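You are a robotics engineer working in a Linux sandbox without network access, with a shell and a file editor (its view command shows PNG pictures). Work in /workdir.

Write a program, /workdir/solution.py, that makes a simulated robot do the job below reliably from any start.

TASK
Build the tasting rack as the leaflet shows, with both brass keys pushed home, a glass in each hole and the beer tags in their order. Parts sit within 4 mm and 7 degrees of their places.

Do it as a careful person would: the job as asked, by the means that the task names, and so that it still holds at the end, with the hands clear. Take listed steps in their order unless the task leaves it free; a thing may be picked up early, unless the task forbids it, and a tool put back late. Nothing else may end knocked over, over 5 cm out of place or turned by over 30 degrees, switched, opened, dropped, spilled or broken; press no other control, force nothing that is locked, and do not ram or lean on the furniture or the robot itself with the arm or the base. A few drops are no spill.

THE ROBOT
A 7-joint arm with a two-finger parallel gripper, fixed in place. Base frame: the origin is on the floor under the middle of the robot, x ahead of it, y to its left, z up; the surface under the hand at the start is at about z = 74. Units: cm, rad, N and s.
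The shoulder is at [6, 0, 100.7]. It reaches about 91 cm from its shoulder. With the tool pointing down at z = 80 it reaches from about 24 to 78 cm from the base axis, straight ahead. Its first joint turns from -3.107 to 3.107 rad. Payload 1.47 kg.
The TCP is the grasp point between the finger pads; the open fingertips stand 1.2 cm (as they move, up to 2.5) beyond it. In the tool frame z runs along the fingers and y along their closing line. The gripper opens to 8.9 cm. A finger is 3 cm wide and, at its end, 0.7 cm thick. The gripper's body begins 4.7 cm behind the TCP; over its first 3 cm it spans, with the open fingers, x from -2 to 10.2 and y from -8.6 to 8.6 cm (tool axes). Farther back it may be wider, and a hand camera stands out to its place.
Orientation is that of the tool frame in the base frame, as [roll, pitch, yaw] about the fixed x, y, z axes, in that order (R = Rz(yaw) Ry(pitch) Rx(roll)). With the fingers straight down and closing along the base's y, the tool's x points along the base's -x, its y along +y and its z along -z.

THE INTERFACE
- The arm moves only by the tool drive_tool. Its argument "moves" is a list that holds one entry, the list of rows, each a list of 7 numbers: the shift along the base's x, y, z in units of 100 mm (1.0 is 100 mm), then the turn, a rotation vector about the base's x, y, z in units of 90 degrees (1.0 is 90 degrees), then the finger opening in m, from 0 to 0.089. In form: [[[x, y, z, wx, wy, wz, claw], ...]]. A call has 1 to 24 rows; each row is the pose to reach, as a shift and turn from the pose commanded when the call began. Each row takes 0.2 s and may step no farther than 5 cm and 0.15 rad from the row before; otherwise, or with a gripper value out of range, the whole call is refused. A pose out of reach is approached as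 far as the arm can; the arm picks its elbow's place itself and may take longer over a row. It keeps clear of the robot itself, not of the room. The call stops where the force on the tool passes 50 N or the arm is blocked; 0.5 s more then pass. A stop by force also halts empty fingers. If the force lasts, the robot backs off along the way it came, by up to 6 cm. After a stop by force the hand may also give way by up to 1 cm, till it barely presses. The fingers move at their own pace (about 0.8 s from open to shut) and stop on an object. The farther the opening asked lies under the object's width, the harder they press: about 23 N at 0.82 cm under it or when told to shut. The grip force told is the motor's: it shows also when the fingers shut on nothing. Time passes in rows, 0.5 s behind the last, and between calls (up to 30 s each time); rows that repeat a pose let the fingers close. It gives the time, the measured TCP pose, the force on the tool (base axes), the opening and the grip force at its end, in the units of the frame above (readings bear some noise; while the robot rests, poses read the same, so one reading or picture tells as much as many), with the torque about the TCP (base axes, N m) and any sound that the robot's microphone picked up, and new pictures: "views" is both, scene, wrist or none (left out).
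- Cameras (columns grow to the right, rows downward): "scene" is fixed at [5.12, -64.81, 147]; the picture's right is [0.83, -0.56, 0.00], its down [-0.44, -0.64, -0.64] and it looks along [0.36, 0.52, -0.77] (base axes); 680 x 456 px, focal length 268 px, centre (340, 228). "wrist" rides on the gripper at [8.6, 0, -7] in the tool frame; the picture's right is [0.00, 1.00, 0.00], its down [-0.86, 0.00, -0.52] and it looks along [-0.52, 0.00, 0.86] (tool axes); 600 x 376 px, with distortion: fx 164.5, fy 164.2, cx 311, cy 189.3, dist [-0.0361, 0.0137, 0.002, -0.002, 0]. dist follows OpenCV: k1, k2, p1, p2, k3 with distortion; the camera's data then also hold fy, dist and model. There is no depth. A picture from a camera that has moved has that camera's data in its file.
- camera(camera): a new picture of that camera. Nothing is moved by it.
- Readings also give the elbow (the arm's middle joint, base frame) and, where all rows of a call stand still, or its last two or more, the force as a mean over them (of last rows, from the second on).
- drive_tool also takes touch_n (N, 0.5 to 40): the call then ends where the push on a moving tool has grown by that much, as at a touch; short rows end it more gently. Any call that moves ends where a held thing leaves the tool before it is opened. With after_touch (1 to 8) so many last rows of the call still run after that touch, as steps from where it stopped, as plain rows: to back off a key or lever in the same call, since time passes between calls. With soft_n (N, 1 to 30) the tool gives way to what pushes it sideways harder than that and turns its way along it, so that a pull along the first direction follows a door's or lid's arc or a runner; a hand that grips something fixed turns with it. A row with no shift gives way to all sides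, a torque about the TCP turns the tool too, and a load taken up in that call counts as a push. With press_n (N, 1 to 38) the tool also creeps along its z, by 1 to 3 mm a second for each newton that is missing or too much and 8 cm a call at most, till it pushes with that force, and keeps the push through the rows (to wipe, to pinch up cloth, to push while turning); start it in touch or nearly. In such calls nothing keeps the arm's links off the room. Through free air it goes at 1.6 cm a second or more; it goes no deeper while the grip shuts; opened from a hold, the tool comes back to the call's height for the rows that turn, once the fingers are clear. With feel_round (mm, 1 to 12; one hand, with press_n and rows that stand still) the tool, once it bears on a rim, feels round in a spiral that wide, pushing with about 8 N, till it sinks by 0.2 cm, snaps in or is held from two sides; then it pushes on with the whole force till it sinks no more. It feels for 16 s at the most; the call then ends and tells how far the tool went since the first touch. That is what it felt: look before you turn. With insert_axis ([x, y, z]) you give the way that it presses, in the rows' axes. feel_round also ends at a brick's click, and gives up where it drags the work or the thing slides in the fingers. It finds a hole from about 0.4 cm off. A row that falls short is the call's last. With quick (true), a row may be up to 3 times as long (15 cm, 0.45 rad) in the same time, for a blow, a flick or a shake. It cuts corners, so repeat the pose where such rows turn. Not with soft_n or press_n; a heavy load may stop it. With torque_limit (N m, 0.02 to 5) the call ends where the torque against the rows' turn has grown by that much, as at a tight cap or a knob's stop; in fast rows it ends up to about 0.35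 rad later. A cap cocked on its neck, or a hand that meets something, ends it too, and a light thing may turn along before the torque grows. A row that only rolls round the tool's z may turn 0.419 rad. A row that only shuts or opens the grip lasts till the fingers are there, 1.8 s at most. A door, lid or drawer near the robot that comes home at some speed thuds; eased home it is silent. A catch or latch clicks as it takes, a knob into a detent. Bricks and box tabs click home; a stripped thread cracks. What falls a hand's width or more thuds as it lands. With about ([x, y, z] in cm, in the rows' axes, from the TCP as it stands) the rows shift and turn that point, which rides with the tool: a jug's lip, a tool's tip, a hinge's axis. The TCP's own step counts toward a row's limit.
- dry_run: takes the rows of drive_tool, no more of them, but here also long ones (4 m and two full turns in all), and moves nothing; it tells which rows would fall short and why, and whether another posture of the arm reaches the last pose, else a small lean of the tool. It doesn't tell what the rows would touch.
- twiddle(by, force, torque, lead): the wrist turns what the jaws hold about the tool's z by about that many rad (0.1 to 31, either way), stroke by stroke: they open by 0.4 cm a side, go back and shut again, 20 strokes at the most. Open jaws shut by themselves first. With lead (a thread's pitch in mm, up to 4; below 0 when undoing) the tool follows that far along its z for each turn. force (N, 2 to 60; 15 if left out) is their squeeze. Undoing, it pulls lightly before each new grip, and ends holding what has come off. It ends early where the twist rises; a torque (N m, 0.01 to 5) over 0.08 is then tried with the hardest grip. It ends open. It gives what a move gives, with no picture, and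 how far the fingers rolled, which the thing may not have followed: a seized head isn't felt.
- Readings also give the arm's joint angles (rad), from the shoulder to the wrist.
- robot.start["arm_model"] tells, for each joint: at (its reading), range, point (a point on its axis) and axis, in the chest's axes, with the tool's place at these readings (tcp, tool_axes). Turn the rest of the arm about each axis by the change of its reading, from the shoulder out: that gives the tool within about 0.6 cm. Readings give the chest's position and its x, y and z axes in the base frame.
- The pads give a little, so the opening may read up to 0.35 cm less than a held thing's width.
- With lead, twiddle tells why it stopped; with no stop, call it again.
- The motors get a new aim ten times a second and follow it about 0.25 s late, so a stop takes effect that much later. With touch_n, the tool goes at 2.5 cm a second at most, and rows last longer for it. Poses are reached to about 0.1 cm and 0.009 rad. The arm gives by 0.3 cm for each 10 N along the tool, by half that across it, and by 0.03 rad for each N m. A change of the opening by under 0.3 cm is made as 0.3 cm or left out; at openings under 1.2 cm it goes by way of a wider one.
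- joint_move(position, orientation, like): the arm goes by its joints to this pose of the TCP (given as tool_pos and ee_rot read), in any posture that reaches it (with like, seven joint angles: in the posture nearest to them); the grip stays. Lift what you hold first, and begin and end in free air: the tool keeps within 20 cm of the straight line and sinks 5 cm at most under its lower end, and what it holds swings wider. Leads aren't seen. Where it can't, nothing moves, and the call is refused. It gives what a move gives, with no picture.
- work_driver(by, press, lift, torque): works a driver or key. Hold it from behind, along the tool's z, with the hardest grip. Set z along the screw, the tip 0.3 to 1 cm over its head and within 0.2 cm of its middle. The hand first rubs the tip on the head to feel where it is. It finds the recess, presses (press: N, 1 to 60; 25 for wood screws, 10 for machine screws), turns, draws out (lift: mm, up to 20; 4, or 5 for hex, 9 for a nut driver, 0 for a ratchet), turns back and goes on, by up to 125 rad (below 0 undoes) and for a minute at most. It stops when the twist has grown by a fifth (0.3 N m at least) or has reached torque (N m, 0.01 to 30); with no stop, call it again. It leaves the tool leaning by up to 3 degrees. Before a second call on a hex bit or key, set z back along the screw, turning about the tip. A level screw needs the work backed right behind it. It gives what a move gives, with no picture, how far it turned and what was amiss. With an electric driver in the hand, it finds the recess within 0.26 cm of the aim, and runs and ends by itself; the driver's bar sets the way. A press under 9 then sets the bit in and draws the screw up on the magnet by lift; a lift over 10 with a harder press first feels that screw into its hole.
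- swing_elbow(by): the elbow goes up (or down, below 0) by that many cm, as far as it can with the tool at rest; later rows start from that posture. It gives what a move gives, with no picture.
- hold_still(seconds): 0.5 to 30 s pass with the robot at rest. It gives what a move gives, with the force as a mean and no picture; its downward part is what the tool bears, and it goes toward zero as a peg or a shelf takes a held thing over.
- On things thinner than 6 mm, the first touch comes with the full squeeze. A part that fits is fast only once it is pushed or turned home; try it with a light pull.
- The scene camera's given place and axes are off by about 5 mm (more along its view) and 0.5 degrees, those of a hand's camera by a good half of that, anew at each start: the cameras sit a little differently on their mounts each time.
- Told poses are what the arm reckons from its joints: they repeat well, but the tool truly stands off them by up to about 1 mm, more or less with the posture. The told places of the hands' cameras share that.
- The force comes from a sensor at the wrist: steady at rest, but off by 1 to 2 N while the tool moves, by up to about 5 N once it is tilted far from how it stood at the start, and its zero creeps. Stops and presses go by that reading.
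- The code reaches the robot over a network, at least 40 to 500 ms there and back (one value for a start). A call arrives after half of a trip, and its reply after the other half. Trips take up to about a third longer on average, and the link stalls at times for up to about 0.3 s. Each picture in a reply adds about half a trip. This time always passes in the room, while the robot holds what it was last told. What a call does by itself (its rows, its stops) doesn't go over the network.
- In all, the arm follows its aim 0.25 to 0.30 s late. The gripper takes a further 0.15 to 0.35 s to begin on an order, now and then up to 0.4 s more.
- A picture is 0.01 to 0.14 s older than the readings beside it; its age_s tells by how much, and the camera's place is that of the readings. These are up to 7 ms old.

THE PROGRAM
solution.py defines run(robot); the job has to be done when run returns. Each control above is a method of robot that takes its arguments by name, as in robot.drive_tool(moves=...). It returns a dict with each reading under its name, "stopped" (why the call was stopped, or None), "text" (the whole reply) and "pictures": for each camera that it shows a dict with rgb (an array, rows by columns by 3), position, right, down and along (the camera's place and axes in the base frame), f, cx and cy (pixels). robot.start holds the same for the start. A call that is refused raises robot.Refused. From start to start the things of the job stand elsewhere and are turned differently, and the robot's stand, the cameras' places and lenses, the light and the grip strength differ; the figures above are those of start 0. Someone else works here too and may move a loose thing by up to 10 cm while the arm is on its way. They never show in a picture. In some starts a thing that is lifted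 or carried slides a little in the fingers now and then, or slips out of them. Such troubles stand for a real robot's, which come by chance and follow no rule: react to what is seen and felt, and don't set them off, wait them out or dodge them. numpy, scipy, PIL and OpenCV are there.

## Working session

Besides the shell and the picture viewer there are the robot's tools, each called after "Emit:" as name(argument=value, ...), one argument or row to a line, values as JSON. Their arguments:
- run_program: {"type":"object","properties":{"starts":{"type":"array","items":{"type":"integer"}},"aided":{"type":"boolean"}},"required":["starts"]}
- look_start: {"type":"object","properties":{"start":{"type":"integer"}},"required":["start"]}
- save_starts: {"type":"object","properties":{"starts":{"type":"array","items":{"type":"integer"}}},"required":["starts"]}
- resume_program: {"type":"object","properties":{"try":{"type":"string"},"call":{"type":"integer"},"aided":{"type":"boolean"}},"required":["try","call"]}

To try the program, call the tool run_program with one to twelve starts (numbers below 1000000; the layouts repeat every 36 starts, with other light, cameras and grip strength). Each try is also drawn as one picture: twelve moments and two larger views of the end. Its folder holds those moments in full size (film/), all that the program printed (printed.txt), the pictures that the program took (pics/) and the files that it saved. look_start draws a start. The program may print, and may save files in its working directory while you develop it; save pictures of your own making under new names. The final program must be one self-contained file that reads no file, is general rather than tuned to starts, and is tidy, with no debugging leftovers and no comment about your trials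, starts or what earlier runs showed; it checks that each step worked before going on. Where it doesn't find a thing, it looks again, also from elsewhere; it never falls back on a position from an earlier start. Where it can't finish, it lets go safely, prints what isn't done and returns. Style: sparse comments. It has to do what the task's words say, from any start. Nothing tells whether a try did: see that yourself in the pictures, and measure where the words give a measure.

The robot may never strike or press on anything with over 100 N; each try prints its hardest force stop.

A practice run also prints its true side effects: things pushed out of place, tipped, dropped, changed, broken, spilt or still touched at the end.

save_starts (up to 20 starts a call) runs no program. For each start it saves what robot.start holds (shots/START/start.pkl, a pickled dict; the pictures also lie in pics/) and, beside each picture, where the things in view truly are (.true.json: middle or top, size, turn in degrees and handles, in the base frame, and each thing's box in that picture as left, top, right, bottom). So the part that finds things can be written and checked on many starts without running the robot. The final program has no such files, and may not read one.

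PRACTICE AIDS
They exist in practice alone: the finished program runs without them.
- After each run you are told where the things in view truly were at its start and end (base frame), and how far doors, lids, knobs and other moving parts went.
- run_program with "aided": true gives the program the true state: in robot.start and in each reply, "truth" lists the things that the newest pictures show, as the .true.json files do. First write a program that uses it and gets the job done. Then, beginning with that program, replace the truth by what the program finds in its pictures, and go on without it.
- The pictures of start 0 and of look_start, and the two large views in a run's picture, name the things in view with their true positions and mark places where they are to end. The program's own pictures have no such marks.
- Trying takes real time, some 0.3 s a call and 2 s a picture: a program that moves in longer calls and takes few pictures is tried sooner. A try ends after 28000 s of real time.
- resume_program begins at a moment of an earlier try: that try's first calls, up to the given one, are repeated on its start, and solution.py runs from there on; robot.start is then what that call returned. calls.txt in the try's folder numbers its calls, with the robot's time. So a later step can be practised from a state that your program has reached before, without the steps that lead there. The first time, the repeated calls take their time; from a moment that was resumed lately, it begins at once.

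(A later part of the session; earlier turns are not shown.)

```bash
cd /workdir && cat src/d_kin.py src/e_arm.py src/f2_hull.py
```

```text
class Kinematics:
    """The arm's joints, for telling what is in reach with the elbow up."""

    def __init__(self, start):
        model = start["arm_model"]
        chest = frame(start["chest position"], np.array(start["chest axes"]).T)
        self.at, self.range = np.array(model["at"]), np.array(model["range"])
        self.points = apply(chest, model["point"])
        self.axes = unit(np.array(model["axis"]) @ chest[:3, :3].T)
        self.tool = chest @ frame(model["tcp"], Rotation.from_matrix(np.array(model["tool_axes"]).T).as_matrix())
        self.shoulder = self.points[1]

    def forward(self, q):
        T, points, axes = np.eye(4), np.zeros((7, 3)), np.zeros((7, 3))
        for k in range(7):
            points[k], axes[k] = apply(T, self.points[k]), T[:3, :3] @ self.axes[k]
            R = turn(self.axes[k] * (q[k] - self.at[k]))
            T = T @ frame(self.points[k] - R @ self.points[k], R)
        return T @ self.tool, points, axes

    def bearing(self, p):
        return np.arctan2(p[1] - self.shoulder[1], p[0] - self.shoulder[0])

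    def distance(self, p):
        return norm(np.asarray(p)[:2] - self.shoulder[:2])

    def stretch(self, T):
        """The distance from shoulder to wrist that a tool pose asks for."""
        flange = T[:3, 3] - 24.7 * T[:3, 2] - self.shoulder
        return norm(flange - 7.6 * unit(flange - (flange @ T[:3, 2]) * T[:3, 2]))

    def solve(self, goal):
        """Joint angles that reach the pose with room to spare, or None."""
        heading = self.bearing(goal[:3, 3] - 20 * goal[:3, 2])
        q = np.array([heading, 0.5, 0, 1.8, 0, 0.8, wrap(heading - yaw_of(goal))])
        use = [0, 1, 3, 4, 5, 6]
        for _ in range(30):
            T, points, axes = self.forward(q)
            miss = np.r_[(goal - T)[:3, 3] / 30, turn_of(goal @ inv(T))]
            if norm(miss) < 1e-3:
                q[6] = wrap(q[6])
                roomy = (q > self.range[:, 0] + 0.08).all() and (q < self.range[:, 1] - 0.08).all()
                return q if roomy and q[5] > 0.1 and q[3] > 0.6 else None
            J = np.r_[np.cross(axes, T[:3, 3] - points).T / 30, axes.T][:, use]
            dq = J.T @ np.linalg.solve(J @ J.T + 2e-3 * np.eye(6), miss)
            q[use] += dq / max(1, np.abs(dq).max() / 0.4)
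        return None

DOWN = np.diag([1.0, -1, -1])
MAX_WIDTH = 8.9


class Trouble(Exception):
    """A step did not work out."""


def downward(pos, heading, lean=0.0):
    """Tool pose with the camera on the heading's side and the fingers leaning that way."""
    return frame(pos, turn(Z * heading) @ turn(-Y * lean) @ DOWN)


def between(A, B, s):
    return frame(A[:3, 3] + s * (B - A)[:3, 3], turn(s * turn_of(B @ inv(A))) @ A[:3, :3])


def gap(A, B):
    return norm((A - B)[:3, 3]), norm(turn_of(A @ inv(B)))


class Arm:
    """Moves by absolute poses. aim is the commanded pose, tool the measured one."""

    def __init__(self, robot):
        self.robot, self.joints, self.offset = robot, Kinematics(robot.start), np.eye(4)
        self.note(robot.start)
        self.aim, self.aim_known, self.opening = self.tool, False, min(self.width, MAX_WIDTH)

    def note(self, reply):
        self.reply, self.stopped, self.width = reply, reply["stopped"], reply["gripper_width"]
        self.reading = frame(reply["tool_pos"], Rotation.from_euler("xyz", reply["ee_rot"]).as_matrix())
        self.tool = frame((self.reading + self.offset)[:3, 3], (self.offset @ self.reading)[:3, :3])
        self.force, self.angles = np.array(reply["wrist_force"]), np.array(reply["joint angles"])

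    def drive(self, poses, opening=None, **options):
        """Runs through the poses; tells whether it got to the last one."""
        if opening is not None:
            self.opening = float(np.clip(opening, 0, MAX_WIDTH))
        for first in range(0, len(poses), 24):
            part, start = poses[first:first + 24], self.aim
            rows = [[*(T - start)[:3, 3] / 10, *turn_of(T @ inv(start)) / (np.pi / 2), self.opening / 100] for T in part]
            self.note(self.robot.drive_tool(moves=[np.array(rows).tolist()], **options))
            self.aim = part[-1]
            if self.stopped:
                line = [between(a, b, s) for a, b in zip([start] + part, part) for s in np.linspace(0, 1, 21)]
                self.aim = min(line, key=lambda T: np.dot(gap(T, self.tool), (1, 10)))
            off = gap(self.aim, self.tool)
            if off[0] > 0.6 or off[1] > 0.05 or "press_n" in options or "soft_n" in options:
                self.aim, self.aim_known = self.tool, False
            if self.stopped or off[0] > 1.5:
                return False
        return True

    def move(self, goal, step=4.0, opening=None, wait=0, **options):
        far, angle = gap(self.aim, goal)
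        count = int(max(1, np.ceil(far / step), np.ceil(angle / 0.14)))
        poses = [between(self.aim, goal, k / count) for k in range(1, count + 1)]
        return self.drive(poses + [goal] * wait, opening, **options)

    def shift(self, d, step=4.0, **options):
        return self.move(shifted(self.aim, d), step, **options)

    def grip(self, opening):
        self.drive([self.aim], opening)

    def settle(self, goal):
        """Goes to a pose by the joints, which puts the elbow up and fixes the commanded pose."""
        angles = self.joints.solve(goal)
        if angles is None:
            return False
        try:
            self.note(self.robot.joint_move(position=goal[:3, 3].tolist(), like=angles.tolist(),
                                            orientation=Rotation.from_matrix(goal[:3, :3]).as_euler("xyz").tolist()))
        except self.robot.Refused:
            return False
        self.aim_known = not self.stopped
        self.aim = goal if self.aim_known else self.tool
        return self.aim_known

    def raise_elbow(self):
        try:
            self.note(self.robot.swing_elbow(by=30))
        except self.robot.Refused:
            pass
        log("elbow", self.angles, self.stopped, gap(self.aim, self.tool))

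    def picture(self):
        """A wrist picture; its pose is finer than the tool's reading, and so corrects it."""
        view = View(self.robot.camera(camera="wrist")["pictures"]["wrist"], self.width)
        self.tool = view.told @ inv(MOUNT)
        self.offset = frame((self.tool - self.reading)[:3, 3], (self.tool @ inv(self.reading))[:3, :3])
        self.aim, self.aim_known = between(self.aim, self.tool, 0.6 if self.aim_known else 1), True
        return view


def is_yellow(t):
    shine = ramp(t[..., 2], 0.4, 0.55)
    return ramp(t[..., 1] - 0.15 * t[..., 0] + 0.06 * shine, -0.045, 0.02) * ramp(t[..., 0] + 0.2 * shine, 0.35, 0.6)


COLOURS = {
    "key": is_yellow,
    "wheat tag": is_yellow,
    "deck": is_wood,
    "leg": lambda t: ramp(0.1 * t[..., 0] - t[..., 1], 0.05, 0.085) * ramp(t[..., 0], 0.25, 0.45) * ramp(t[..., 2], 0.1, -0.1),
    "glass": lambda t: np.maximum(ramp(t[..., 1], 0.015, 0.04) * ramp(t[..., 0], 0.55, 0.4), ramp(t[..., 2], 0.5, 0.65)),
    "pilsner tag": lambda t: ramp(-t[..., 0] - 0.6 * np.minimum(t[..., 2], 0), 0.15, 0.32) * ramp(t[..., 0], 0.25, 0.15),
    "pale ale tag": lambda t: ramp(t[..., 0] - 0.25 * t[..., 2], 1.0, 1.25),
    "amber tag": lambda t: ramp(t[..., 1], -0.05, -0.12),
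    "stout tag": lambda t: ramp(np.abs(t[..., 0] - 0.35), 0.18, 0.1) * ramp(t[..., 2], -0.25, -0.45)}
SIDES = [turn(v) for v in (X * 0, X * np.pi, X * np.pi / 2, -X * np.pi / 2, Y * np.pi / 2, -Y * np.pi / 2)]


class Hull:
    """A grid of cells above the table, each with the votes of all views that it is filled by a thing of one colour."""

    def __init__(self, views, thing, others, centre, half, cell):
        self.cell, self.corner = cell, np.r_[centre[:2] - half, TABLE - cell / 2]
        self.shape, self.grains = thing.shape, thing.shape.surface(thing.shape.size / 11, 0.15) - thing.shape.middle
        counts = (int(2 * half / cell),) * 2 + (int(min(15, centre[2] - TABLE + half) / cell),)
        self.points = self.corner + cell * np.moveaxis(np.indices(counts), 0, -1)
        cells, self.votes = self.points.reshape(-1, 3), np.zeros(counts)
        near = [t for t in others if t.shape is not GLASS and Obstacles([t]).nearest(centre[None])[0] < half + 12]
        for view in views:
            mask = COLOURS[thing.name](cv2.GaussianBlur(view.tint, (0, 0), 0.6)).astype(np.float32)
            gaps = np.ones((9, 9) if thing.shape in (TAG, GLASS) else (3, 3), np.uint8)
            value, seen = view.at(self.points, cv2.morphologyEx(mask, cv2.MORPH_CLOSE, gaps))
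            P = apply(inv(view.pose), cells)
            covered, alike = np.zeros((2, len(P)), bool)
            covered[seen.ravel()] = hidden(P[seen.ravel()], solids_in(view, near, 0.05))
            likely = (seen & (value > 0.3)).ravel()
            alike[likely] = hidden(P[likely] * 4, solids_in(view, [t for t in others if t.shape.size < 12], 0.15))
            self.votes += (value - 0.65) * seen * ~(covered | alike).reshape(counts) / len(views)
        if near:
            self.votes[Obstacles(near).nearest(cells).reshape(counts) < -cell] = -0.65

    def likeliest(self):
        blurred = ndimage.gaussian_filter(np.maximum(self.votes, 0), 0.15 * self.shape.size / self.cell, mode="constant")
        return self.points.reshape(-1, 3)[blurred.argmax()]

    def rate(self, turns, middles):
        at = (np.einsum("nij,pj->inp", turns, self.grains) + (middles - self.corner).T[..., None]) / self.cell
        return ndimage.map_coordinates(self.votes, at, order=1, cval=-0.65).mean(1) - 0.004 * (middles[:, 2] - TABLE)

    def poses(self, spot, tilting, count=8):
        """Shakes many copies of the shape till they lie in the cells with most votes; gives the best distinct ones."""
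        random, size = np.random.default_rng(0), self.shape.size
        turns = np.array([turn(Z * yaw) @ side for side in SIDES for yaw in degrees(0, 360, 12)])
        middles = spot + random.normal(size=(len(turns), 3)) * 0.05 * size
        scores = self.rate(turns, middles)
        for step in np.geomspace(0.12, 0.005, 120):
            moved = middles + random.normal(size=middles.shape) * step * size / 2
            turned = Rotation.from_rotvec(random.normal(size=middles.shape) * step * np.array([tilting, tilting, 1])).as_matrix() @ turns
            rated = self.rate(turned, moved)
            better = rated > scores
            turns[better], middles[better], scores[better] = turned[better], moved[better], rated[better]
        found = []
        for k in np.argsort(-scores):
            pose = frame(middles[k], turns[k]) @ frame(-self.shape.middle)
            if len(found) < count and all(gap(pose, other)[1] > 0.6 for other in found):
                found.append(pose)
        return found
```

```bash
cd /workdir && cat src/g_plan.py src/h_table.py
```

```text
FULL_STRETCH, LEAST_STRETCH, MAX_ROLL = 64.3, 13.0, 2.9


@functools.lru_cache(None)
def hand_points(width):
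    """Points on the hand and wrist, in the tool frame."""
    tip, half, wide = tip_depth(width), width / 2, 5.4 + 0.38 * width
    finger = [(tip, 1.25, half, half + 0.7), (tip - 1, 1.5, half, half + 0.7), (tip - 1.1, 1.5, half, half + 1.35),
              (tip - 3, 1.6, half, half + 1.5), (tip - 4, 1.8, half, half + 2.2), (-4.2, 1.8, half, wide), (-7.5, 1.8, 0, wide)]
    points = []
    for a, b in zip(finger, finger[1:]):
        for z, x, y0, y1 in np.linspace(a, b, int((a[0] - b[0]) / 0.6) + 2):
            points += [(u, side * v, z) for u in np.linspace(-x, x, 5) for v in (y0, y1) for side in (-1, 1)]
    boxes = [((-3.5, -5.5, -12), (3.5, 5.5, -4.2)), ((-6, -2.5, -12), (-3.5, 2.5, -7.6)), ((7, -2.3, -10.5), (11.2, 2.3, -6.0)),
             ((3.5, -1.5, -13), (9, 1.5, -8.5))]
    points += [p for lo, hi in boxes for p in skin(lo, hi, 1.4)]
    points += [(5.5 * np.cos(a), 5.5 * np.sin(a), z) for a in degrees(0, 360, 40) for z in range(-13, -32, -3)]
    return np.array(points)


class Cloud:
    """Points that move with the tool, sorted into coarse cells."""

    def __init__(self, points):
        cells, index = np.unique(np.round(points / 3), axis=0, return_inverse=True)
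        self.points, self.centres, self.index = points, cells * 3, index.ravel()


@functools.lru_cache(None)
def hand_cloud(width):
    return Cloud(hand_points(width))


class Planner:
    """Ways for the hand, in cylinder coordinates round the shoulder."""

    def __init__(self, joints):
        self.joints, self.axis = joints, joints.shoulder * (1, 1, 0)

    def split(self, T):
        """bearing, distance, height, roll against the bearing, and the tool's lean"""
        pos, swing = T[:3, 3], np.cross(-Z, T[:3, 2])
        swing = unit(swing) * np.arctan2(norm(swing), -T[2, 2])
        heading, bearing = yaw_of(turn(-swing) @ T[:3, :3]), self.joints.bearing(pos)
        return np.r_[bearing, self.joints.distance(pos), pos[2], wrap(heading - bearing), (turn(-Z * heading) @ swing)[:2]]

    def join(self, c):
        pos = self.axis + (c[1] * np.cos(c[0]), c[1] * np.sin(c[0]), c[2])
        return frame(pos, turn(Z * (c[0] + c[3])) @ turn((c[4], c[5], 0)) @ DOWN)

    def reaches(self, T):
        return LEAST_STRETCH < self.joints.stretch(T) < FULL_STRETCH and abs(self.split(T)[3]) < MAX_ROLL

    def pulled_in(self, c):
        """The pose, drawn toward the robot as far as its reach asks for."""
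        for _ in range(2):
            c = c - np.eye(6)[1] * 1.1 * max(0, self.joints.stretch(self.join(c)) - FULL_STRETCH)
        return self.join(c)

    def leg(self, a, b):
        d = np.abs(b - a)
        far = norm(np.array([d[0] * max(a[1], b[1]), d[1], d[2]]))
        angle = np.hypot(abs((b - a)[[0, 3]].sum()), norm(d[4:])) + 0.3 * norm(d[4:])
        count = int(np.ceil(max(far / 4.2, angle / 0.135, 1e-6)))
        return [self.pulled_in(a + (b - a) * k / count) for k in range(1, count + 1)]

    def route(self, start, goal, cloud, obstacles):
        """The lowest way that keeps well clear, or else the clearest one."""
        a, b = self.split(start), self.split(goal)

        def room(T):
            return obstacles.clearance(T, cloud, 3.2)

        def way_out(c, rise, cap, swing):
            up = np.r_[c[0] + (swing or 0) * (c[1] > cap), c[1], max(a[2], b[2]) + rise, c[3:]]
            return [c] + [up] * (swing is not None) + [np.r_[up[0], min(c[1], cap), up[2:]]]

        need, far = min(3.0, room(start) - 0.1, room(goal) - 0.1), max(a[1], b[1])
        ways = [(rise + 0.25 * max(0, far - cap) + extra, rise, cap, swing) for rise in (0, 3, 6, 10, 15)
                for cap in (99, 68, 60, 52, 44, 36) for swing, extra in ((None, 0), (0, 3), (0.13, 6), (-0.13, 6))
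                if cap < far or (cap == 99 and swing is None)]
        best = (-np.inf, None)
        for _, *way in sorted(ways, key=lambda w: w[0]):
            corners = way_out(a, *way) + way_out(b, *way)[::-1]
            legs = [self.leg(p, q) for p, q in zip(corners, corners[1:]) if norm(p - q) > 1e-6]
            poses = [T for part in legs for T in part + part[-1:]][:-1]
            spare = np.inf
            for k, (before, T) in enumerate(zip([start] + poses, poses)):
                wanted = min(3.0, need + 0.4 * min(norm((T - end)[:3, 3]) for end in (start, goal)))
                spare = min(spare, room(T) - wanted, room(between(before, T, 0.5)) - need)
                if spare < best[0]:
                    break
            if spare >= 0:
                return poses
            best = max(best, (spare, poses), key=lambda c: c[0])
        return best[1] if best[0] + need > -0.3 else None


TAG_TINTS = {"pilsner": (-0.48, 0.07), "wheat": (0.88, 0.21), "pale ale": (1.28, 0.19), "amber": (1.06, -0.25),
             "stout": (0.33, -0.02)}
WIDELY, NEARLY = (1, 1, 1e-3, 1e-4, 1e-4, 0.08), (0.3, 0.3, 0.03, 1e-4, 1e-4, 0.02)
HALF_TURN = flat(0, 0, 0, np.pi)


class Table:
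    """What is where, as far as the pictures have shown."""

    def __init__(self):
        self.paddle, self.deck, self.block = Thing("paddle", PADDLE), Thing("deck", DECK), Thing("block", BLOCK)
        self.leaflet = Thing("leaflet", LEAFLET)
        self.legs, self.keys = [Thing("leg", LEG) for _ in range(2)], [Thing("key", KEY) for _ in range(2)]
        self.tags = [Thing(beer + " tag", TAG) for beer in TAG_TINTS]
        self.glasses = [Thing("glass", GLASS) for _ in range(5)]
        self.parts = self.legs + [self.deck] + self.keys + self.tags + self.glasses
        self.all = [self.paddle, self.block, self.leaflet] + self.parts
        self.held = self.top = None

    def others(self, *things):
        return [t for t in self.all if t.pose is not None and t is not self.held and t not in things]

    def opaque(self, *things):
        return [t for t in self.others(*things) if t.shape is not GLASS]

    def group(self, thing):
        """The thing and all that stands in it."""
        return [thing] + [t for t in self.others() if t.base is thing]

    def fit(self, things, views, spread=WIDELY, reaches=(5, 3, 2, 1.5, 1.5), extra=()):
        """Fits things that move as one; gives the fit and that move. spread is in the base's axes."""
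        centre = frame(things[0].pos)

        def move(x):
            return centre @ nudge(x) @ inv(centre)

        sights = [Sight(v, t.shape, lambda x, back=inv(v.pose), pose=t.pose: back @ move(x) @ pose,
                        solids_in(v, self.opaque(t), 0.02) + list(extra)) for v in views for t in things]
        fit = Fit(sights, spread, reaches)
        log("fit", things[0].name, fit.x, fit.share, fit.matches)
        return fit, move(fit.x)

    def track(self, thing, views, by=None, share=0.6, least=25, **options):
        """Updates a thing's pose, and that of all in it, if the pictures bear it out."""
        fit, move = self.fit(by or [thing], views, **options)
        if fit.share < share or fit.matches < least:
            return False
        self.relocate(thing, move @ thing.pose)
        return True

    def relocate(self, thing, pose):
        if thing.pose is not None:
            for part in self.group(thing)[1:]:
                part.pose = pose @ inv(thing.pose) @ part.pose
        thing.pose = pose

    def choose(self, thing, views, poses):
        """Takes the pose at which the edges of the thing and of all in it match best."""
        found = []
        for pose in poses:
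            self.relocate(thing, pose)
            fit, move = self.fit([t for t in self.group(thing) if t.shape is not GLASS], views, reaches=(7, 5, 3, 2, 1.5, 1.5))
            found.append((fit.share * (fit.matches > 40), move @ pose))
            if found[-1][0] > 0.85:
                break
        share, pose = max(found, key=lambda c: c[0], default=(0, None))
        if pose is not None:
            self.relocate(thing, pose)
        return share > 0.55

    def sort_block(self, views):
        """Tells by the tags' colours which way round the block stands and which tag is which."""
        def tint(pose, point):
            values = [v.at(apply(pose, [point]), v.tint) for v in views]
            return np.median([t[0] for t, seen in values if seen[0]] or [(9, 9, 9)], 0)[:2]

        found = []
        for pose in (self.block.pose, self.block.pose @ HALF_TURN):
            seen = np.array([tint(pose, (3.05, 4.2 * k, 3.0)) for k in range(-2, 3)])
            cost = norm((np.array(list(TAG_TINTS.values()))[:, None] - seen) * (1, 2))
            order = linear_sum_assignment(cost)[1]
            found.append((cost[range(5), order].sum(), pose, order))
        cost, pose, order = min(found, key=lambda c: c[0])
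        log("tags", order, [c[0] for c in found])
        if cost < 1.5:
            self.block.pose = pose
            homes = [(-4, -5, 0), (-4, 5, 0)] + [(3.05, 4.2 * (k - 2), -1.1) for k in order]
            for part, home in zip(self.legs + self.tags, homes):
                part.pose, part.base = pose @ frame(home), self.block
        return cost < 1.5

    def find_block(self, views):
        poses = [pose for _, pose in spot_block(views)]
        if self.tags[0].pose is None:
            return self.choose(self.block, views, poses) and self.sort_block(views)
        return self.choose(self.block, views, [self.block.pose] + [p @ S for p in poses for S in (np.eye(4), HALF_TURN)])

    def find_loose(self, views):
        """Finds the glasses and keys that are not in the rack yet; tells whether all were found."""
        glasses, keys = ([t for t in things if t.base is None and t is not self.held] for things in (self.glasses, self.keys))
        rims = spot_glasses(views, Plan(TABLE + GLASS_HEIGHT, 0.2), 8)
        rims = [(score, p) for score, p in rims if Obstacles([self.paddle]).nearest(p[None, :3, 3])[0] > 1]
        brass = spot_keys(views, self.opaque(*keys), Plan(TABLE + 0.9, 0.33), 2) if keys else []
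        log("loose", np.array([c[0] for c in rims]), np.array([c[0] for c in brass]))
        for things, found in ((glasses, rims), (keys, brass)):
            poses = [pose for score, pose in found if score > 0.45]
            for thing, pose in zip(things, poses + [None] * len(things)):
                thing.pose = pose
        return all(t.pose is not None for t in glasses + keys)

    def map_top(self, views):
        """Notes the spots that lie well within the table's edges."""
        plan, things = Plan(TABLE, 1.0), Obstacles(self.others())
        top = (plan.mean(views, is_table) > 0.6) | (np.array([things.nearest(row) for row in plan.points]) < 1.5)
        top = cv2.morphologyEx(top.astype(np.uint8), cv2.MORPH_CLOSE, np.ones((7, 7), np.uint8))
        self.top = plan.points[cv2.erode(top, np.ones((9, 9), np.uint8)) > 0]

    def free_spots(self, near, *ignored):
        """Spots on the table with room for the hand, the best first."""
        spots, obstacles = self.top, Obstacles(self.others(*ignored))
        room = np.minimum(obstacles.nearest(spots + Z), obstacles.nearest(spots + 9 * Z))
        out = norm(spots[:, :2])
        order = np.argsort(0.06 * norm(spots - near) - np.minimum(room, 13) + np.maximum(0, np.abs(out - 55) - 16))
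        chosen = []
        for spot in spots[order][:600]:
            if all(norm(spot - other) > 5 for other in chosen):
                chosen.append(spot)
        return chosen[:6]
```

```bash
cd /workdir && cat src/i_build.py
```

```text
class Hold:
    """A way to grip a part: its width, where and how deep the pads bite, and how low the tips may go."""

    def __init__(self, width, heading, bite, depth, floor, turns, corner=0.0, cost=0.0, slack=0.35, loose=1.2):
        self.width, self.heading, self.bite, self.depth, self.floor = width, heading, bite, depth, floor
        self.corner, self.cost, self.slack = corner, cost, slack
        self.turns = [flat(0, 0, 0, 2 * np.pi * k / turns) for k in range(turns)]
        self.open, self.loose = round(width + 1.65 + slack, 1), round(width + loose, 1)

    def tool(self, lean):
        """The tool's pose in the part's frame."""
        back = (self.corner * np.clip(lean / 0.5, -1, 1), 0, self.depth - tip_depth(self.width))
        T = downward(self.bite, self.heading, lean) @ frame(back)
        return shifted(T, Z * max(0, self.floor - apply(T, hand_points(self.width))[:, 2].min()))


HOLDS = {LEG: [Hold(1.2, np.pi / 2, (0, 0, 6.0), 1.6, 4.2, 2), Hold(3.0, 0, (0, 0, 6.0), 1.4, 4.2, 2, cost=1.0)],
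         TAG: [Hold(0.7, 0, (0, 0, 3.2), 1.3, 1.7, 2), Hold(4.6, np.pi / 2, (0, 0, 3.7), 0.5, 2.0, 2, cost=1.5, loose=0.7)],
         DECK: [Hold(6.0, 0, (0, 0, -0.45), 0.5, -0.95, 2)],
         KEY: [Hold(1.4, heading, (1.05, 0, 1.25), 0.9, 0.35, 1, 0.7) for heading in (0, np.pi)],
         GLASS: [Hold(5.2, 0, (0, 0, GLASS_HEIGHT), 2.0, 0, 24)]}
KEY_TOP_HOLDS = [Hold(1.6, heading, (1.05, 0, 1.5), 0.6, 1.0, 1, 0.9, 0.5 + 0.5 * abs(np.sin(2 * heading)), 0.6, 1.6)
                 for heading in degrees(0, 360, 22.5)]
LEANS = [0] + [s * a for a in (0.15, 0.3, 0.45, 0.6, 0.72, 0.85) for s in (1, -1)] + [0.95, 1.05]
ENTRY = {LEG: 1.05, TAG: 1.1, DECK: 3.75, GLASS: 5.0}
HOVER, KEY_HANDOVER = 4.5, 1.05
Grip = collections.namedtuple("Grip", "merit thing hold tool pick_turn put_turn")


class Hand:
    """Looks, travels, picks up and lets go."""

    def __init__(self, robot):
        self.arm, self.table = Arm(robot), Table()
        self.planner = Planner(self.arm.joints)
        self.mount, self.tint, self.in_hand, self.grip = np.eye(4), None, None, None

    def look(self):
        view = self.arm.picture()
        view.pose = view.told @ self.mount
        if self.tint is None:
            self.tint = table_tint([view])
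        view.tint = tints(view.rgb) - self.tint
        return view

    def lookout(self, bearing, distance, height, lean, roll=0.0):
        return self.planner.join(np.array([bearing, distance, height, roll, 0, -lean]))

    def head_for(self, goal, opening=None):
        """Follows a free way; tells whether the arm got to the goal."""
        arm, points = self.arm, hand_points(round(max(self.arm.width, opening or 0), 1))
        if self.table.held:
            points = np.vstack([points, apply(self.in_hand, self.table.held.shape.skin)])
        poses = self.planner.route(arm.aim, goal, Cloud(points), Obstacles(self.table.others()))
        if poses is None:
            raise Trouble("there is no free way for the hand")
        arm.drive(poses + [goal], opening)
        log("travel", len(poses), self.planner.split(goal), arm.angles, arm.stopped)
        self.check_hold()
        if arm.stopped and "force" in arm.stopped:
            raise Trouble("the arm was stopped on its way")
        return np.dot(gap(arm.tool, goal), (1, 10)) < 0.8

    def travel(self, goal, opening=None):
        """Goes to a pose; where the joints have wound up, they are first unwound high above the table."""
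        arm = self.arm
        if abs(arm.angles[2]) > 0.5 and not self.table.held:
            arm.raise_elbow()
        if self.head_for(goal, opening) and (self.table.held or abs(arm.angles[4]) < 1.8):
            return
        high = self.lookout(arm.joints.bearing(goal[:3, 3]), 38, 112, 0)
        self.head_for(high)
        log("unwind", arm.angles)
        if not (arm.tool[2, 3] > 106 and arm.settle(high) and self.head_for(goal, opening)):
            raise Trouble("the arm does not get there")

    def look_round(self, spot):
        """Close views of a spot from several sides."""
        planner, things, views = self.planner, Obstacles(self.table.others()), []
        bearing = planner.joints.bearing(spot)
        for roll, out in ((-2.3, 8), (-1.1, 10), (0, -5), (1.1, 10), (2.3, 8)):
            T = downward((*spot[:2], TABLE + 17), bearing + roll) @ frame(X * out)
            for back in (0, 4, 8, 12):
                pose = planner.pulled_in(planner.split(T) + (0, -back, back / 2, 0, 0, 0))
                if planner.reaches(pose) and things.clearance(pose, hand_cloud(MAX_WIDTH), 3) > 2.5:
                    self.travel(pose, MAX_WIDTH)
                    views.append(self.look())
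                    break
        return views

    def check_hold(self):
        thing = self.table.held
        if thing and self.arm.width < 0.5 * self.grip.hold.width:
            self.table.held = None
            raise Trouble(f"the {thing.name} slipped out of the fingers")

    def merit(self, T, opening, obstacles):
        """How good a pose is for gripping or letting go; -inf where it won't do."""
        above = T @ frame(-Z * HOVER)
        if not all(self.planner.reaches(P) for P in (T, above, shifted(T, Z * 2))):
            return -np.inf
        room = min(obstacles.clearance(P, hand_cloud(opening), 1.5) for P in (T, above))
        stretch = self.arm.joints.stretch(T)
        if room < 0.15:
            return -np.inf
        return room - 0.1 * abs(self.planner.split(T)[3]) - 0.4 * max(0, stretch - 63, 18 - stretch)

    def plan_grip(self, thing, goals, holds=None, among=None, least=-np.inf):
        """The best grip that serves both for picking the part and for setting it down at one of the goals."""
        things, best = Obstacles(among or self.table.others(thing)), None
        for lean, hold in itertools.product(LEANS, holds or HOLDS[thing.shape]):
            cost = 3 * abs(lean) + hold.cost
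            if least > 3 - cost:
                continue
            G = hold.tool(lean)
            picks = np.array([self.merit(thing.pose @ S @ G, hold.open, things) for S in hold.turns])
            if picks.max() + 1.5 - cost <= least:
                continue
            for goal in goals:
                puts = np.array([self.merit(goal @ S @ G, hold.loose, things) for S in hold.turns])
                merits = picks[:, None] + puts - cost - 0.5 * (len(picks) == 2) * (1 - np.eye(len(picks)))
                i, k = np.unravel_index(merits.argmax(), merits.shape)
                if merits[i, k] > least:
                    least = merits[i, k]
                    best = Grip(least, thing, hold, G, hold.turns[i], inv(goals[0]) @ goal @ hold.turns[k])
        return best

    def sight(self, thing, view):
        """Finds a part exactly, from just above it."""
        table = self.table
        if thing.shape is GLASS:
            score, pose = rim_near(view, thing.pose)
            log("rim", score, (pose - thing.pose)[:3, 3])
            thing.pose = pose if score > 0.5 else thing.pose
            return score > 0.5
        if thing.base is table.block:
            return (table.track(table.block, [view], table.group(table.block), spread=NEARLY) and
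                    table.track(thing, [view], least=10, spread=(.07, .07, .01, 1e-4, 1e-4, .01), reaches=(2, 1.5, 1.5)))
        return table.track(thing, [view], share=0.7, least=15, spread=(.3, .3, 1e-3, 1e-4, 1e-4, .1))

    def watch_glasses(self, view):
        """Makes sure that the loose glasses in sight still stand where they did."""
        table = self.table
        for glass in table.glasses:
            if glass.base is None and glass is not table.held:
                rim = apply(glass.pose, GLASS.P)
                ahead = rim.mean(0) - view.pose[:3, 3]
                seen = view.at(rim, view.tint)[1] & ~hidden(apply(inv(view.pose), rim), solids_in(view, table.opaque(), 0.3))
                if seen.mean() > 0.9 and norm(ahead) < 40 and unit(ahead)[2] < -0.3:
                    log("watch", rim_near(view, glass.pose)[0], norm(ahead), unit(ahead)[2])
                    if rim_near(view, glass.pose)[0] < 0.25:
                        raise Trouble("a glass has been moved")

    def pick(self, grip):
        arm, thing, self.grip = self.arm, grip.thing, grip
        log("pick", thing.name, thing.pos, grip.merit, self.planner.split(thing.pose @ grip.pick_turn @ grip.tool))
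        thing.pose = thing.pose @ grip.pick_turn
        hover = thing.pose @ grip.tool @ frame(-Z * HOVER)
        if thing.shape is not GLASS and any(t.base is None and norm(t.pos - thing.pos) < 22 for t in self.table.glasses):
            self.travel(self.planner.pulled_in(self.planner.split(shifted(hover, Z * 8))), grip.hold.open)
            self.watch_glasses(self.look())
        self.travel(hover, grip.hold.open)
        view = self.look()
        self.watch_glasses(view)
        if not self.sight(thing, view):
            raise Trouble(f"the {thing.name} is no longer where it was")
        T = thing.pose @ grip.tool
        arm.move(T @ frame(-Z * (HOVER - 0.5)))
        if not arm.move(T, step=0.5, touch_n=6):
            raise Trouble(f"the fingers met something above the {thing.name}")
        arm.grip(0)
        log("grip", arm.width, arm.force)
        if abs(arm.width - grip.hold.width) > grip.hold.slack:
            arm.grip(grip.hold.open)
            raise Trouble(f"the {thing.name} was not gripped properly")
        self.in_hand, self.table.held = inv(grip.tool), thing
        arm.shift(Z * 2, step=0.5)
        log("lift", arm.width, arm.force, arm.stopped)
        self.check_hold()

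    def inspect(self, view):
        """Measures how the part really sits in the fingers."""
        thing = self.table.held
        if thing.shape is GLASS:
            log("dump", "inhand", thing.name, view.pose, self.arm.tool, self.in_hand, self.arm.width)
            return
        held = inv(view.pose) @ self.arm.tool
        log("dump", "inhand", thing.name, view.pose, self.arm.tool, self.in_hand, self.arm.width)
        fit = Fit([Sight(view, thing.shape, lambda x: held @ nudge(x) @ self.in_hand, masked=thing.shape is DECK)],
                  (0.1, 0.05, 0.05, 0.005, 0.01, 0.005), (3, 2, 1.5, 1.5))
        log("inhand", thing.name, fit.x, fit.share, fit.matches)
        self.in_hand = nudge(fit.x) @ self.in_hand

    def release(self):
        arm, thing = self.arm, self.table.held
        thing.pose, thing.base, self.table.held = arm.tool @ self.in_hand, None, None
        arm.grip(self.grip.hold.loose)
        return thing

    def back_off(self):
        self.arm.move(self.arm.aim @ frame(-Z * HOVER), step=1.5)

    def set_down(self, pose):
        """Stands the held part on the table."""
        T = pose @ inv(self.in_hand)
        self.travel(shifted(T, Z * 2))
        self.arm.move(shifted(T, -Z * 0.6), step=0.2, touch_n=3)
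        self.check_hold()
        thing = self.release()
        thing.pose = pose
        self.back_off()
        if thing.shape is KEY:
            score, pose = key_at([self.look()], thing.pos, self.table.opaque(thing))
            log("set down", score, gap(pose, thing.pose))
            thing.pose = pose if score > 0.45 else thing.pose


class Builder(Hand):
    """The steps of the leaflet."""

    def survey(self):
        """Finds everything that is still needed, looking from more places while something is missing."""
        table, joints, first = self.table, self.arm.joints, self.table.top is None
        views = []
        if table.paddle.pose is None:
            for bearing in (np.clip(joints.bearing(self.arm.tool[:3, 3]), -0.3, 0.3), 0.7, -0.7):
                self.arm.settle(self.lookout(bearing, 42, 108, 0.5))
                views.append(self.look())
                if table.choose(table.paddle, views, [p for _, p in spot_paddle(views)]):
                    break
        if table.paddle.pose is None:
            raise Trouble("the paddle was not found")
        bearing, missing = joints.bearing(table.paddle.pos), []
        for tour in (((-0.5, 54, 0.45), (-0.8, 42, 0.1), (0, 38, 0.3), (0.6, 48, 0.35)),
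                     ((0.9, 40, 0.1), (0.2, 58, 0.4), (-0.3, 36, 0), (-0.9, 58, 0.3), (-1.3, 42, 0.2))):
            for turned, out, lean in tour:
                self.travel(self.lookout(bearing + turned, out, 106, lean), MAX_WIDTH)
                views.append(self.look())
            missing = self.find_all(views, first)
            if not missing:
                return table.map_top(views) if first else None
        raise Trouble("not found: " + ", ".join(missing))

    def find_all(self, views, first):
        table, joints = self.table, self.arm.joints

        def find(thing, spot):
            known = [] if thing.pose is None else [thing.pose]
            return thing.base or table.choose(thing, views, known) or table.choose(thing, views, [p for _, p in spot(views)])

        if first:
            self.calibrate(views, [table.paddle])
        spots = ((table.paddle, spot_paddle), (table.deck, spot_deck), (table.leaflet, spot_leaflet))
        missing = [thing.name for thing, spot in spots if not find(thing, spot)]
        if missing:
            return missing
        if first:
            close = []
            for roll in (-1.9, 0, 1.9):
                self.travel(self.lookout(joints.bearing(table.paddle.pos), joints.distance(table.paddle.pos) - 6, 91, 0, roll))
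                close.append(self.look())
            self.calibrate(views + close, [table.paddle, table.deck])
            table.track(table.leaflet, views)
        return ["block"] * (not table.find_block(views)) + ["a glass or key"] * (not table.find_loose(views))

    def calibrate(self, views, flats):
        """Finds how the camera really sits on the hand, together with the places of flat things on the table."""
        def pose(x, k):
            return flats[k].pose @ flat(x[7 + 3 * k], x[8 + 3 * k], x[6], x[9 + 3 * k])

        fit = Fit([Sight(v, thing.shape, lambda x, v=v, k=k: inv(v.told @ nudge(x)) @ pose(x, k))
                   for v in views for k, thing in enumerate(flats)],
                  [0.3] * 3 + [0.008] * 3 + [0.05] + [1, 1, 0.1] * len(flats), (7, 6, 4, 3, 2, 1.5, 1.5),
                  np.r_[self.mount[:3, 3], turn_of(self.mount), np.zeros(1 + 3 * len(flats))])
        log("calibrate", fit.x, fit.share)
        self.mount = nudge(fit.x)
        for k, thing in enumerate(flats):
            thing.pose = pose(fit.x, k)
        for view in views:
            view.pose = view.told @ self.mount

    def follow_rack(self, view, shape):
        """Updates the rack's pose by the pieces that matter for a part of this shape."""
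        table = self.table
        by = [table.paddle] + [t for t in table.legs + [table.deck] * (shape is not TAG) if t.base is table.paddle]
        extra = solids_of(table.held.shape, inv(view.pose) @ self.arm.tool @ self.in_hand, 0.1) if table.held else []
        if not table.track(table.paddle, [view], by, 0.5, 10, spread=NEARLY, extra=extra):
            raise Trouble("the rack is not where it was")

    def insert(self, place):
        """Lowers the held part into its place, which is given in the paddle's frame."""
        arm, table, shape = self.arm, self.table, self.table.held.shape
        entry = ENTRY[shape]

        def seat():
            return table.paddle.pose @ place @ inv(self.in_hand)

        aside = -6.5 * table.paddle.pose[:3, 1] * np.sign(table.paddle.pose[:3, 1] @ table.paddle.pos) * (shape is DECK)
        self.travel(shifted(seat(), Z * (entry + 1.8) + aside))
        view = self.look()
        self.inspect(view)
        self.follow_rack(view, shape)
        T = seat()
        arm.move(shifted(T, Z * (entry + 0.9)), step=2, wait=1)
        arm.move(shifted(T, -Z * 0.4), step=0.25, touch_n=4)
        log("left", (arm.tool - T)[:3, 3], arm.force, arm.stopped and arm.stopped[:30])
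        self.check_hold()
        slid = 0.65 if entry < 2 else 1.2
        if (arm.tool - T)[2, 3] > slid:
            arm.drive([arm.aim] * 4, press_n=8, feel_round=3)
            log("feel", (arm.tool - T)[:3, 3], arm.force, arm.reply["text"][-200:])
            arm.move(shifted(arm.aim, -Z * ((arm.tool - T)[2, 3] + 0.4)), step=0.25, touch_n=4)
            self.check_hold()
        if (arm.tool - T)[2, 3] > slid:
            arm.shift(Z * (entry + 1), step=0.5)
            raise Trouble(f"the {table.held.name} does not go in")
        thing = self.release()
        self.back_off()
        self.confirm(thing, place)

    def confirm(self, thing, place):
        """Checks by a picture that a part sits in its place."""
        table, view = self.table, self.look()
        thing.pose, thing.base = table.paddle.pose @ place, table.paddle
        self.follow_rack(view, thing.shape)
        wanted = thing.pose
        if thing.shape is GLASS:
            seen = self.sight(thing, view)
        else:
            seen = table.track(thing, [view], least=10, share=0.5, spread=(.1, .1, .05, .01, .01, .01), reaches=(3, 2, 1.5))
        log("confirm", thing.name, seen, gap(thing.pose, wanted))
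        if not seen or gap(thing.pose, wanted)[0] > 0.35:
            thing.base = None
            raise Trouble(f"the {thing.name} does not sit in its place")

    def insert_key(self, place):
        """Slides the key part way in along the deck, lets go, and pushes it home with shut fingers."""
        arm, table = self.arm, self.table

        def key_at_gap(out, up=0.0):
            return table.paddle.pose @ place @ frame((out, 0, up)) @ inv(self.in_hand)

        self.travel(key_at_gap(2.6, 1.8))
        view = self.look()
        self.inspect(view)
        self.follow_rack(view, KEY)
        arm.move(key_at_gap(2.5, 0.9))
        arm.move(key_at_gap(2.5, -0.3), step=0.08, touch_n=2)
        up = np.clip((arm.tool - key_at_gap(2.5))[2, 3], -0.15, 0.8) + 0.06
        log("deck felt", up, arm.stopped and arm.stopped[:30])
        self.check_hold()
        went = arm.move(key_at_gap(KEY_HANDOVER, up), step=0.1, touch_n=4)
        log("slide", went, (inv(table.paddle.pose @ place) @ arm.tool @ self.in_hand)[:3, 3])
        if not went and (inv(table.paddle.pose @ place) @ arm.tool @ self.in_hand)[0, 3] > 1.4:
            arm.move(key_at_gap(2.6, up + 0.2), step=0.5)
            arm.shift(Z * 1.5)
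            raise Trouble("the key does not go in")
        key = self.release()
        self.push_home(key, place)

    def push_home(self, key, place):
        arm, home = self.arm, self.table.paddle.pose @ place
        out = home[:3, 0]
        hold = min(HOLDS[KEY], key=lambda h: gap(home @ h.tool(0), arm.aim)[1])
        pusher = shifted(home @ hold.tool(0), out * 2.1)
        arm.shift(out * 3, step=1)
        arm.move(shifted(pusher, out * 1.7), opening=0, wait=3)
        arm.move(pusher, step=0.1, touch_n=3)
        short = (arm.tool - pusher)[:3, 3] @ out
        log("home", short, arm.force, arm.stopped and arm.stopped[:30])
        arm.shift(out * 1.0, opening=3.0)
        self.back_off()
        self.confirm(key, place)

    def plan_move(self, thing, among=None):
        """A grip and a free spot for setting a key or a glass down elsewhere."""
        holds = HOLDS[thing.shape] + KEY_TOP_HOLDS * (thing.shape is KEY)
        for spot in self.table.free_spots(thing.pos, thing):
            goals = [flat(*spot, yaw) for yaw in degrees(0, 360, 30 if thing.shape is KEY else 360)]
            grip = self.plan_grip(thing, goals, holds, among)
            if grip:
                return grip, goals[0] @ grip.put_turn

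    def relay(self, thing):
        """Sets a key or a glass down where there is room for the hand."""
        move = self.plan_move(thing)
        if move is None:
            raise Trouble(f"a {thing.name} cannot be reached")
        self.pick(move[0])
        self.set_down(move[1])

    def free_key(self, key):
        """Clears glasses out of the hand's way, one by one, till the key can be gripped."""
        table = self.table
        for _ in table.glasses:
            if self.plan_move(key):
                return
            glasses = sorted((t for t in table.glasses if t.base is None), key=lambda t: norm(t.pos - key.pos))
            if not self.plan_move(key, table.others(key, *glasses)):
                raise Trouble("a key cannot be reached")
            self.relay(next((t for t in glasses[:3] if self.plan_move(key, table.others(key, t))), glasses[0]))

    def ready_keys(self):
        """Moves the keys that the hand could not take once the legs and the deck stand."""
        table = self.table
        fixed = [table.paddle, table.leaflet] + [Thing("", shape, table.paddle.pose @ place) for shape, place in
                                                 [(DECK, DECK_PLACE)] + [(LEG, place) for place in LEG_PLACES]]
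        for key in table.keys:
            move = self.plan_move(key, fixed)
            if not move or move[0].merit < 0:
                if self.plan_move(key, fixed[:2]) and (not move or self.plan_move(key, fixed[:2])[0].merit > move[0].merit + 0.5):
                    self.free_key(key)
                    self.relay(key)

    def fill(self, place, things):
        """Puts one of the things into the place."""
        table, shape = self.table, things[0].shape
        goal = table.paddle.pose @ place @ frame(X * KEY_HANDOVER * (shape is KEY))
        loose = sorted((t for t in things if t.base is not table.paddle), key=lambda t: -self.arm.joints.distance(t.pos))

        def first_grip(**options):
            return next(filter(None, (self.plan_grip(t, [goal], **options) for t in loose)), None)

        if shape is KEY and not first_grip(least=0.3):
            self.free_key(loose[-1])
            if not first_grip(least=0.3):
                self.relay(loose[-1])
        grip = first_grip(least=0.3) or first_grip()
        if grip is None:
            raise Trouble(f"the {loose[0].name} cannot be gripped")
        self.pick(grip)
        (self.insert_key if shape is KEY else self.insert)(place @ grip.put_turn)

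    def put_away(self):
        """Stands the held part on the table, so that it can be gripped afresh."""
        thing, grip = self.table.held, self.grip
        things = Obstacles(self.table.others())
        for spot in self.table.free_spots(self.arm.tool[:3, 3]):
            poses = [flat(*spot - Z * thing.shape.skin[:, 2].min(), yaw) for yaw in degrees(0, 360, 30)]
            merits = [self.merit(pose @ grip.tool, grip.hold.loose, things) + min(3, things.nearest(apply(pose, thing.shape.skin)).min())
                      for pose in poses]
            if max(merits) > 2:
                return self.set_down(poses[np.argmax(merits)])
        raise Trouble(f"there is no room to set the {thing.name} down")

    def recover(self):
        if self.table.held:
            return self.put_away()
        self.back_off()
        self.survey()

    def persist(self, step, *arguments):
        for _ in range(2):
            try:
                return step(*arguments)
            except Trouble as trouble:
                log("TROUBLE", trouble, self.arm.stopped)
                self.recover()
        step(*arguments)

    def build(self):
        table = self.table
        self.survey()
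        self.persist(self.ready_keys)
        steps = [(place, table.legs) for place in LEG_PLACES] + [(DECK_PLACE, [table.deck])]
        steps += [(place, table.keys) for place in KEY_PLACES]
        steps += [(frame((x, TAG_Y, -1.1)), [tag]) for x, tag in zip(PLACES_X, table.tags)]
        steps += [(frame((x, ROW_Y, 0)), table.glasses) for x in PLACES_X]
        for place, things in steps:
            self.persist(self.fill, place, things)
        self.travel(self.lookout(self.arm.joints.bearing(table.paddle.pos), self.arm.joints.distance(table.paddle.pos) - 8, 102, 0.3))
        self.look()


LEG_PLACES, DECK_PLACE = [frame((x, ROW_Y, 0)) for x in (-LEG_X, LEG_X)], frame((0, ROW_Y, 5))
KEY_PLACES = [flat(-17.65, ROW_Y, 5, np.pi), flat(17.65, ROW_Y, 5, 0)]


def run(robot):
    builder = Builder(robot)
    try:
        builder.build()
    except (Trouble, robot.Refused) as trouble:
        log("GAVE UP", trouble)
        print("Not done:", trouble)
```

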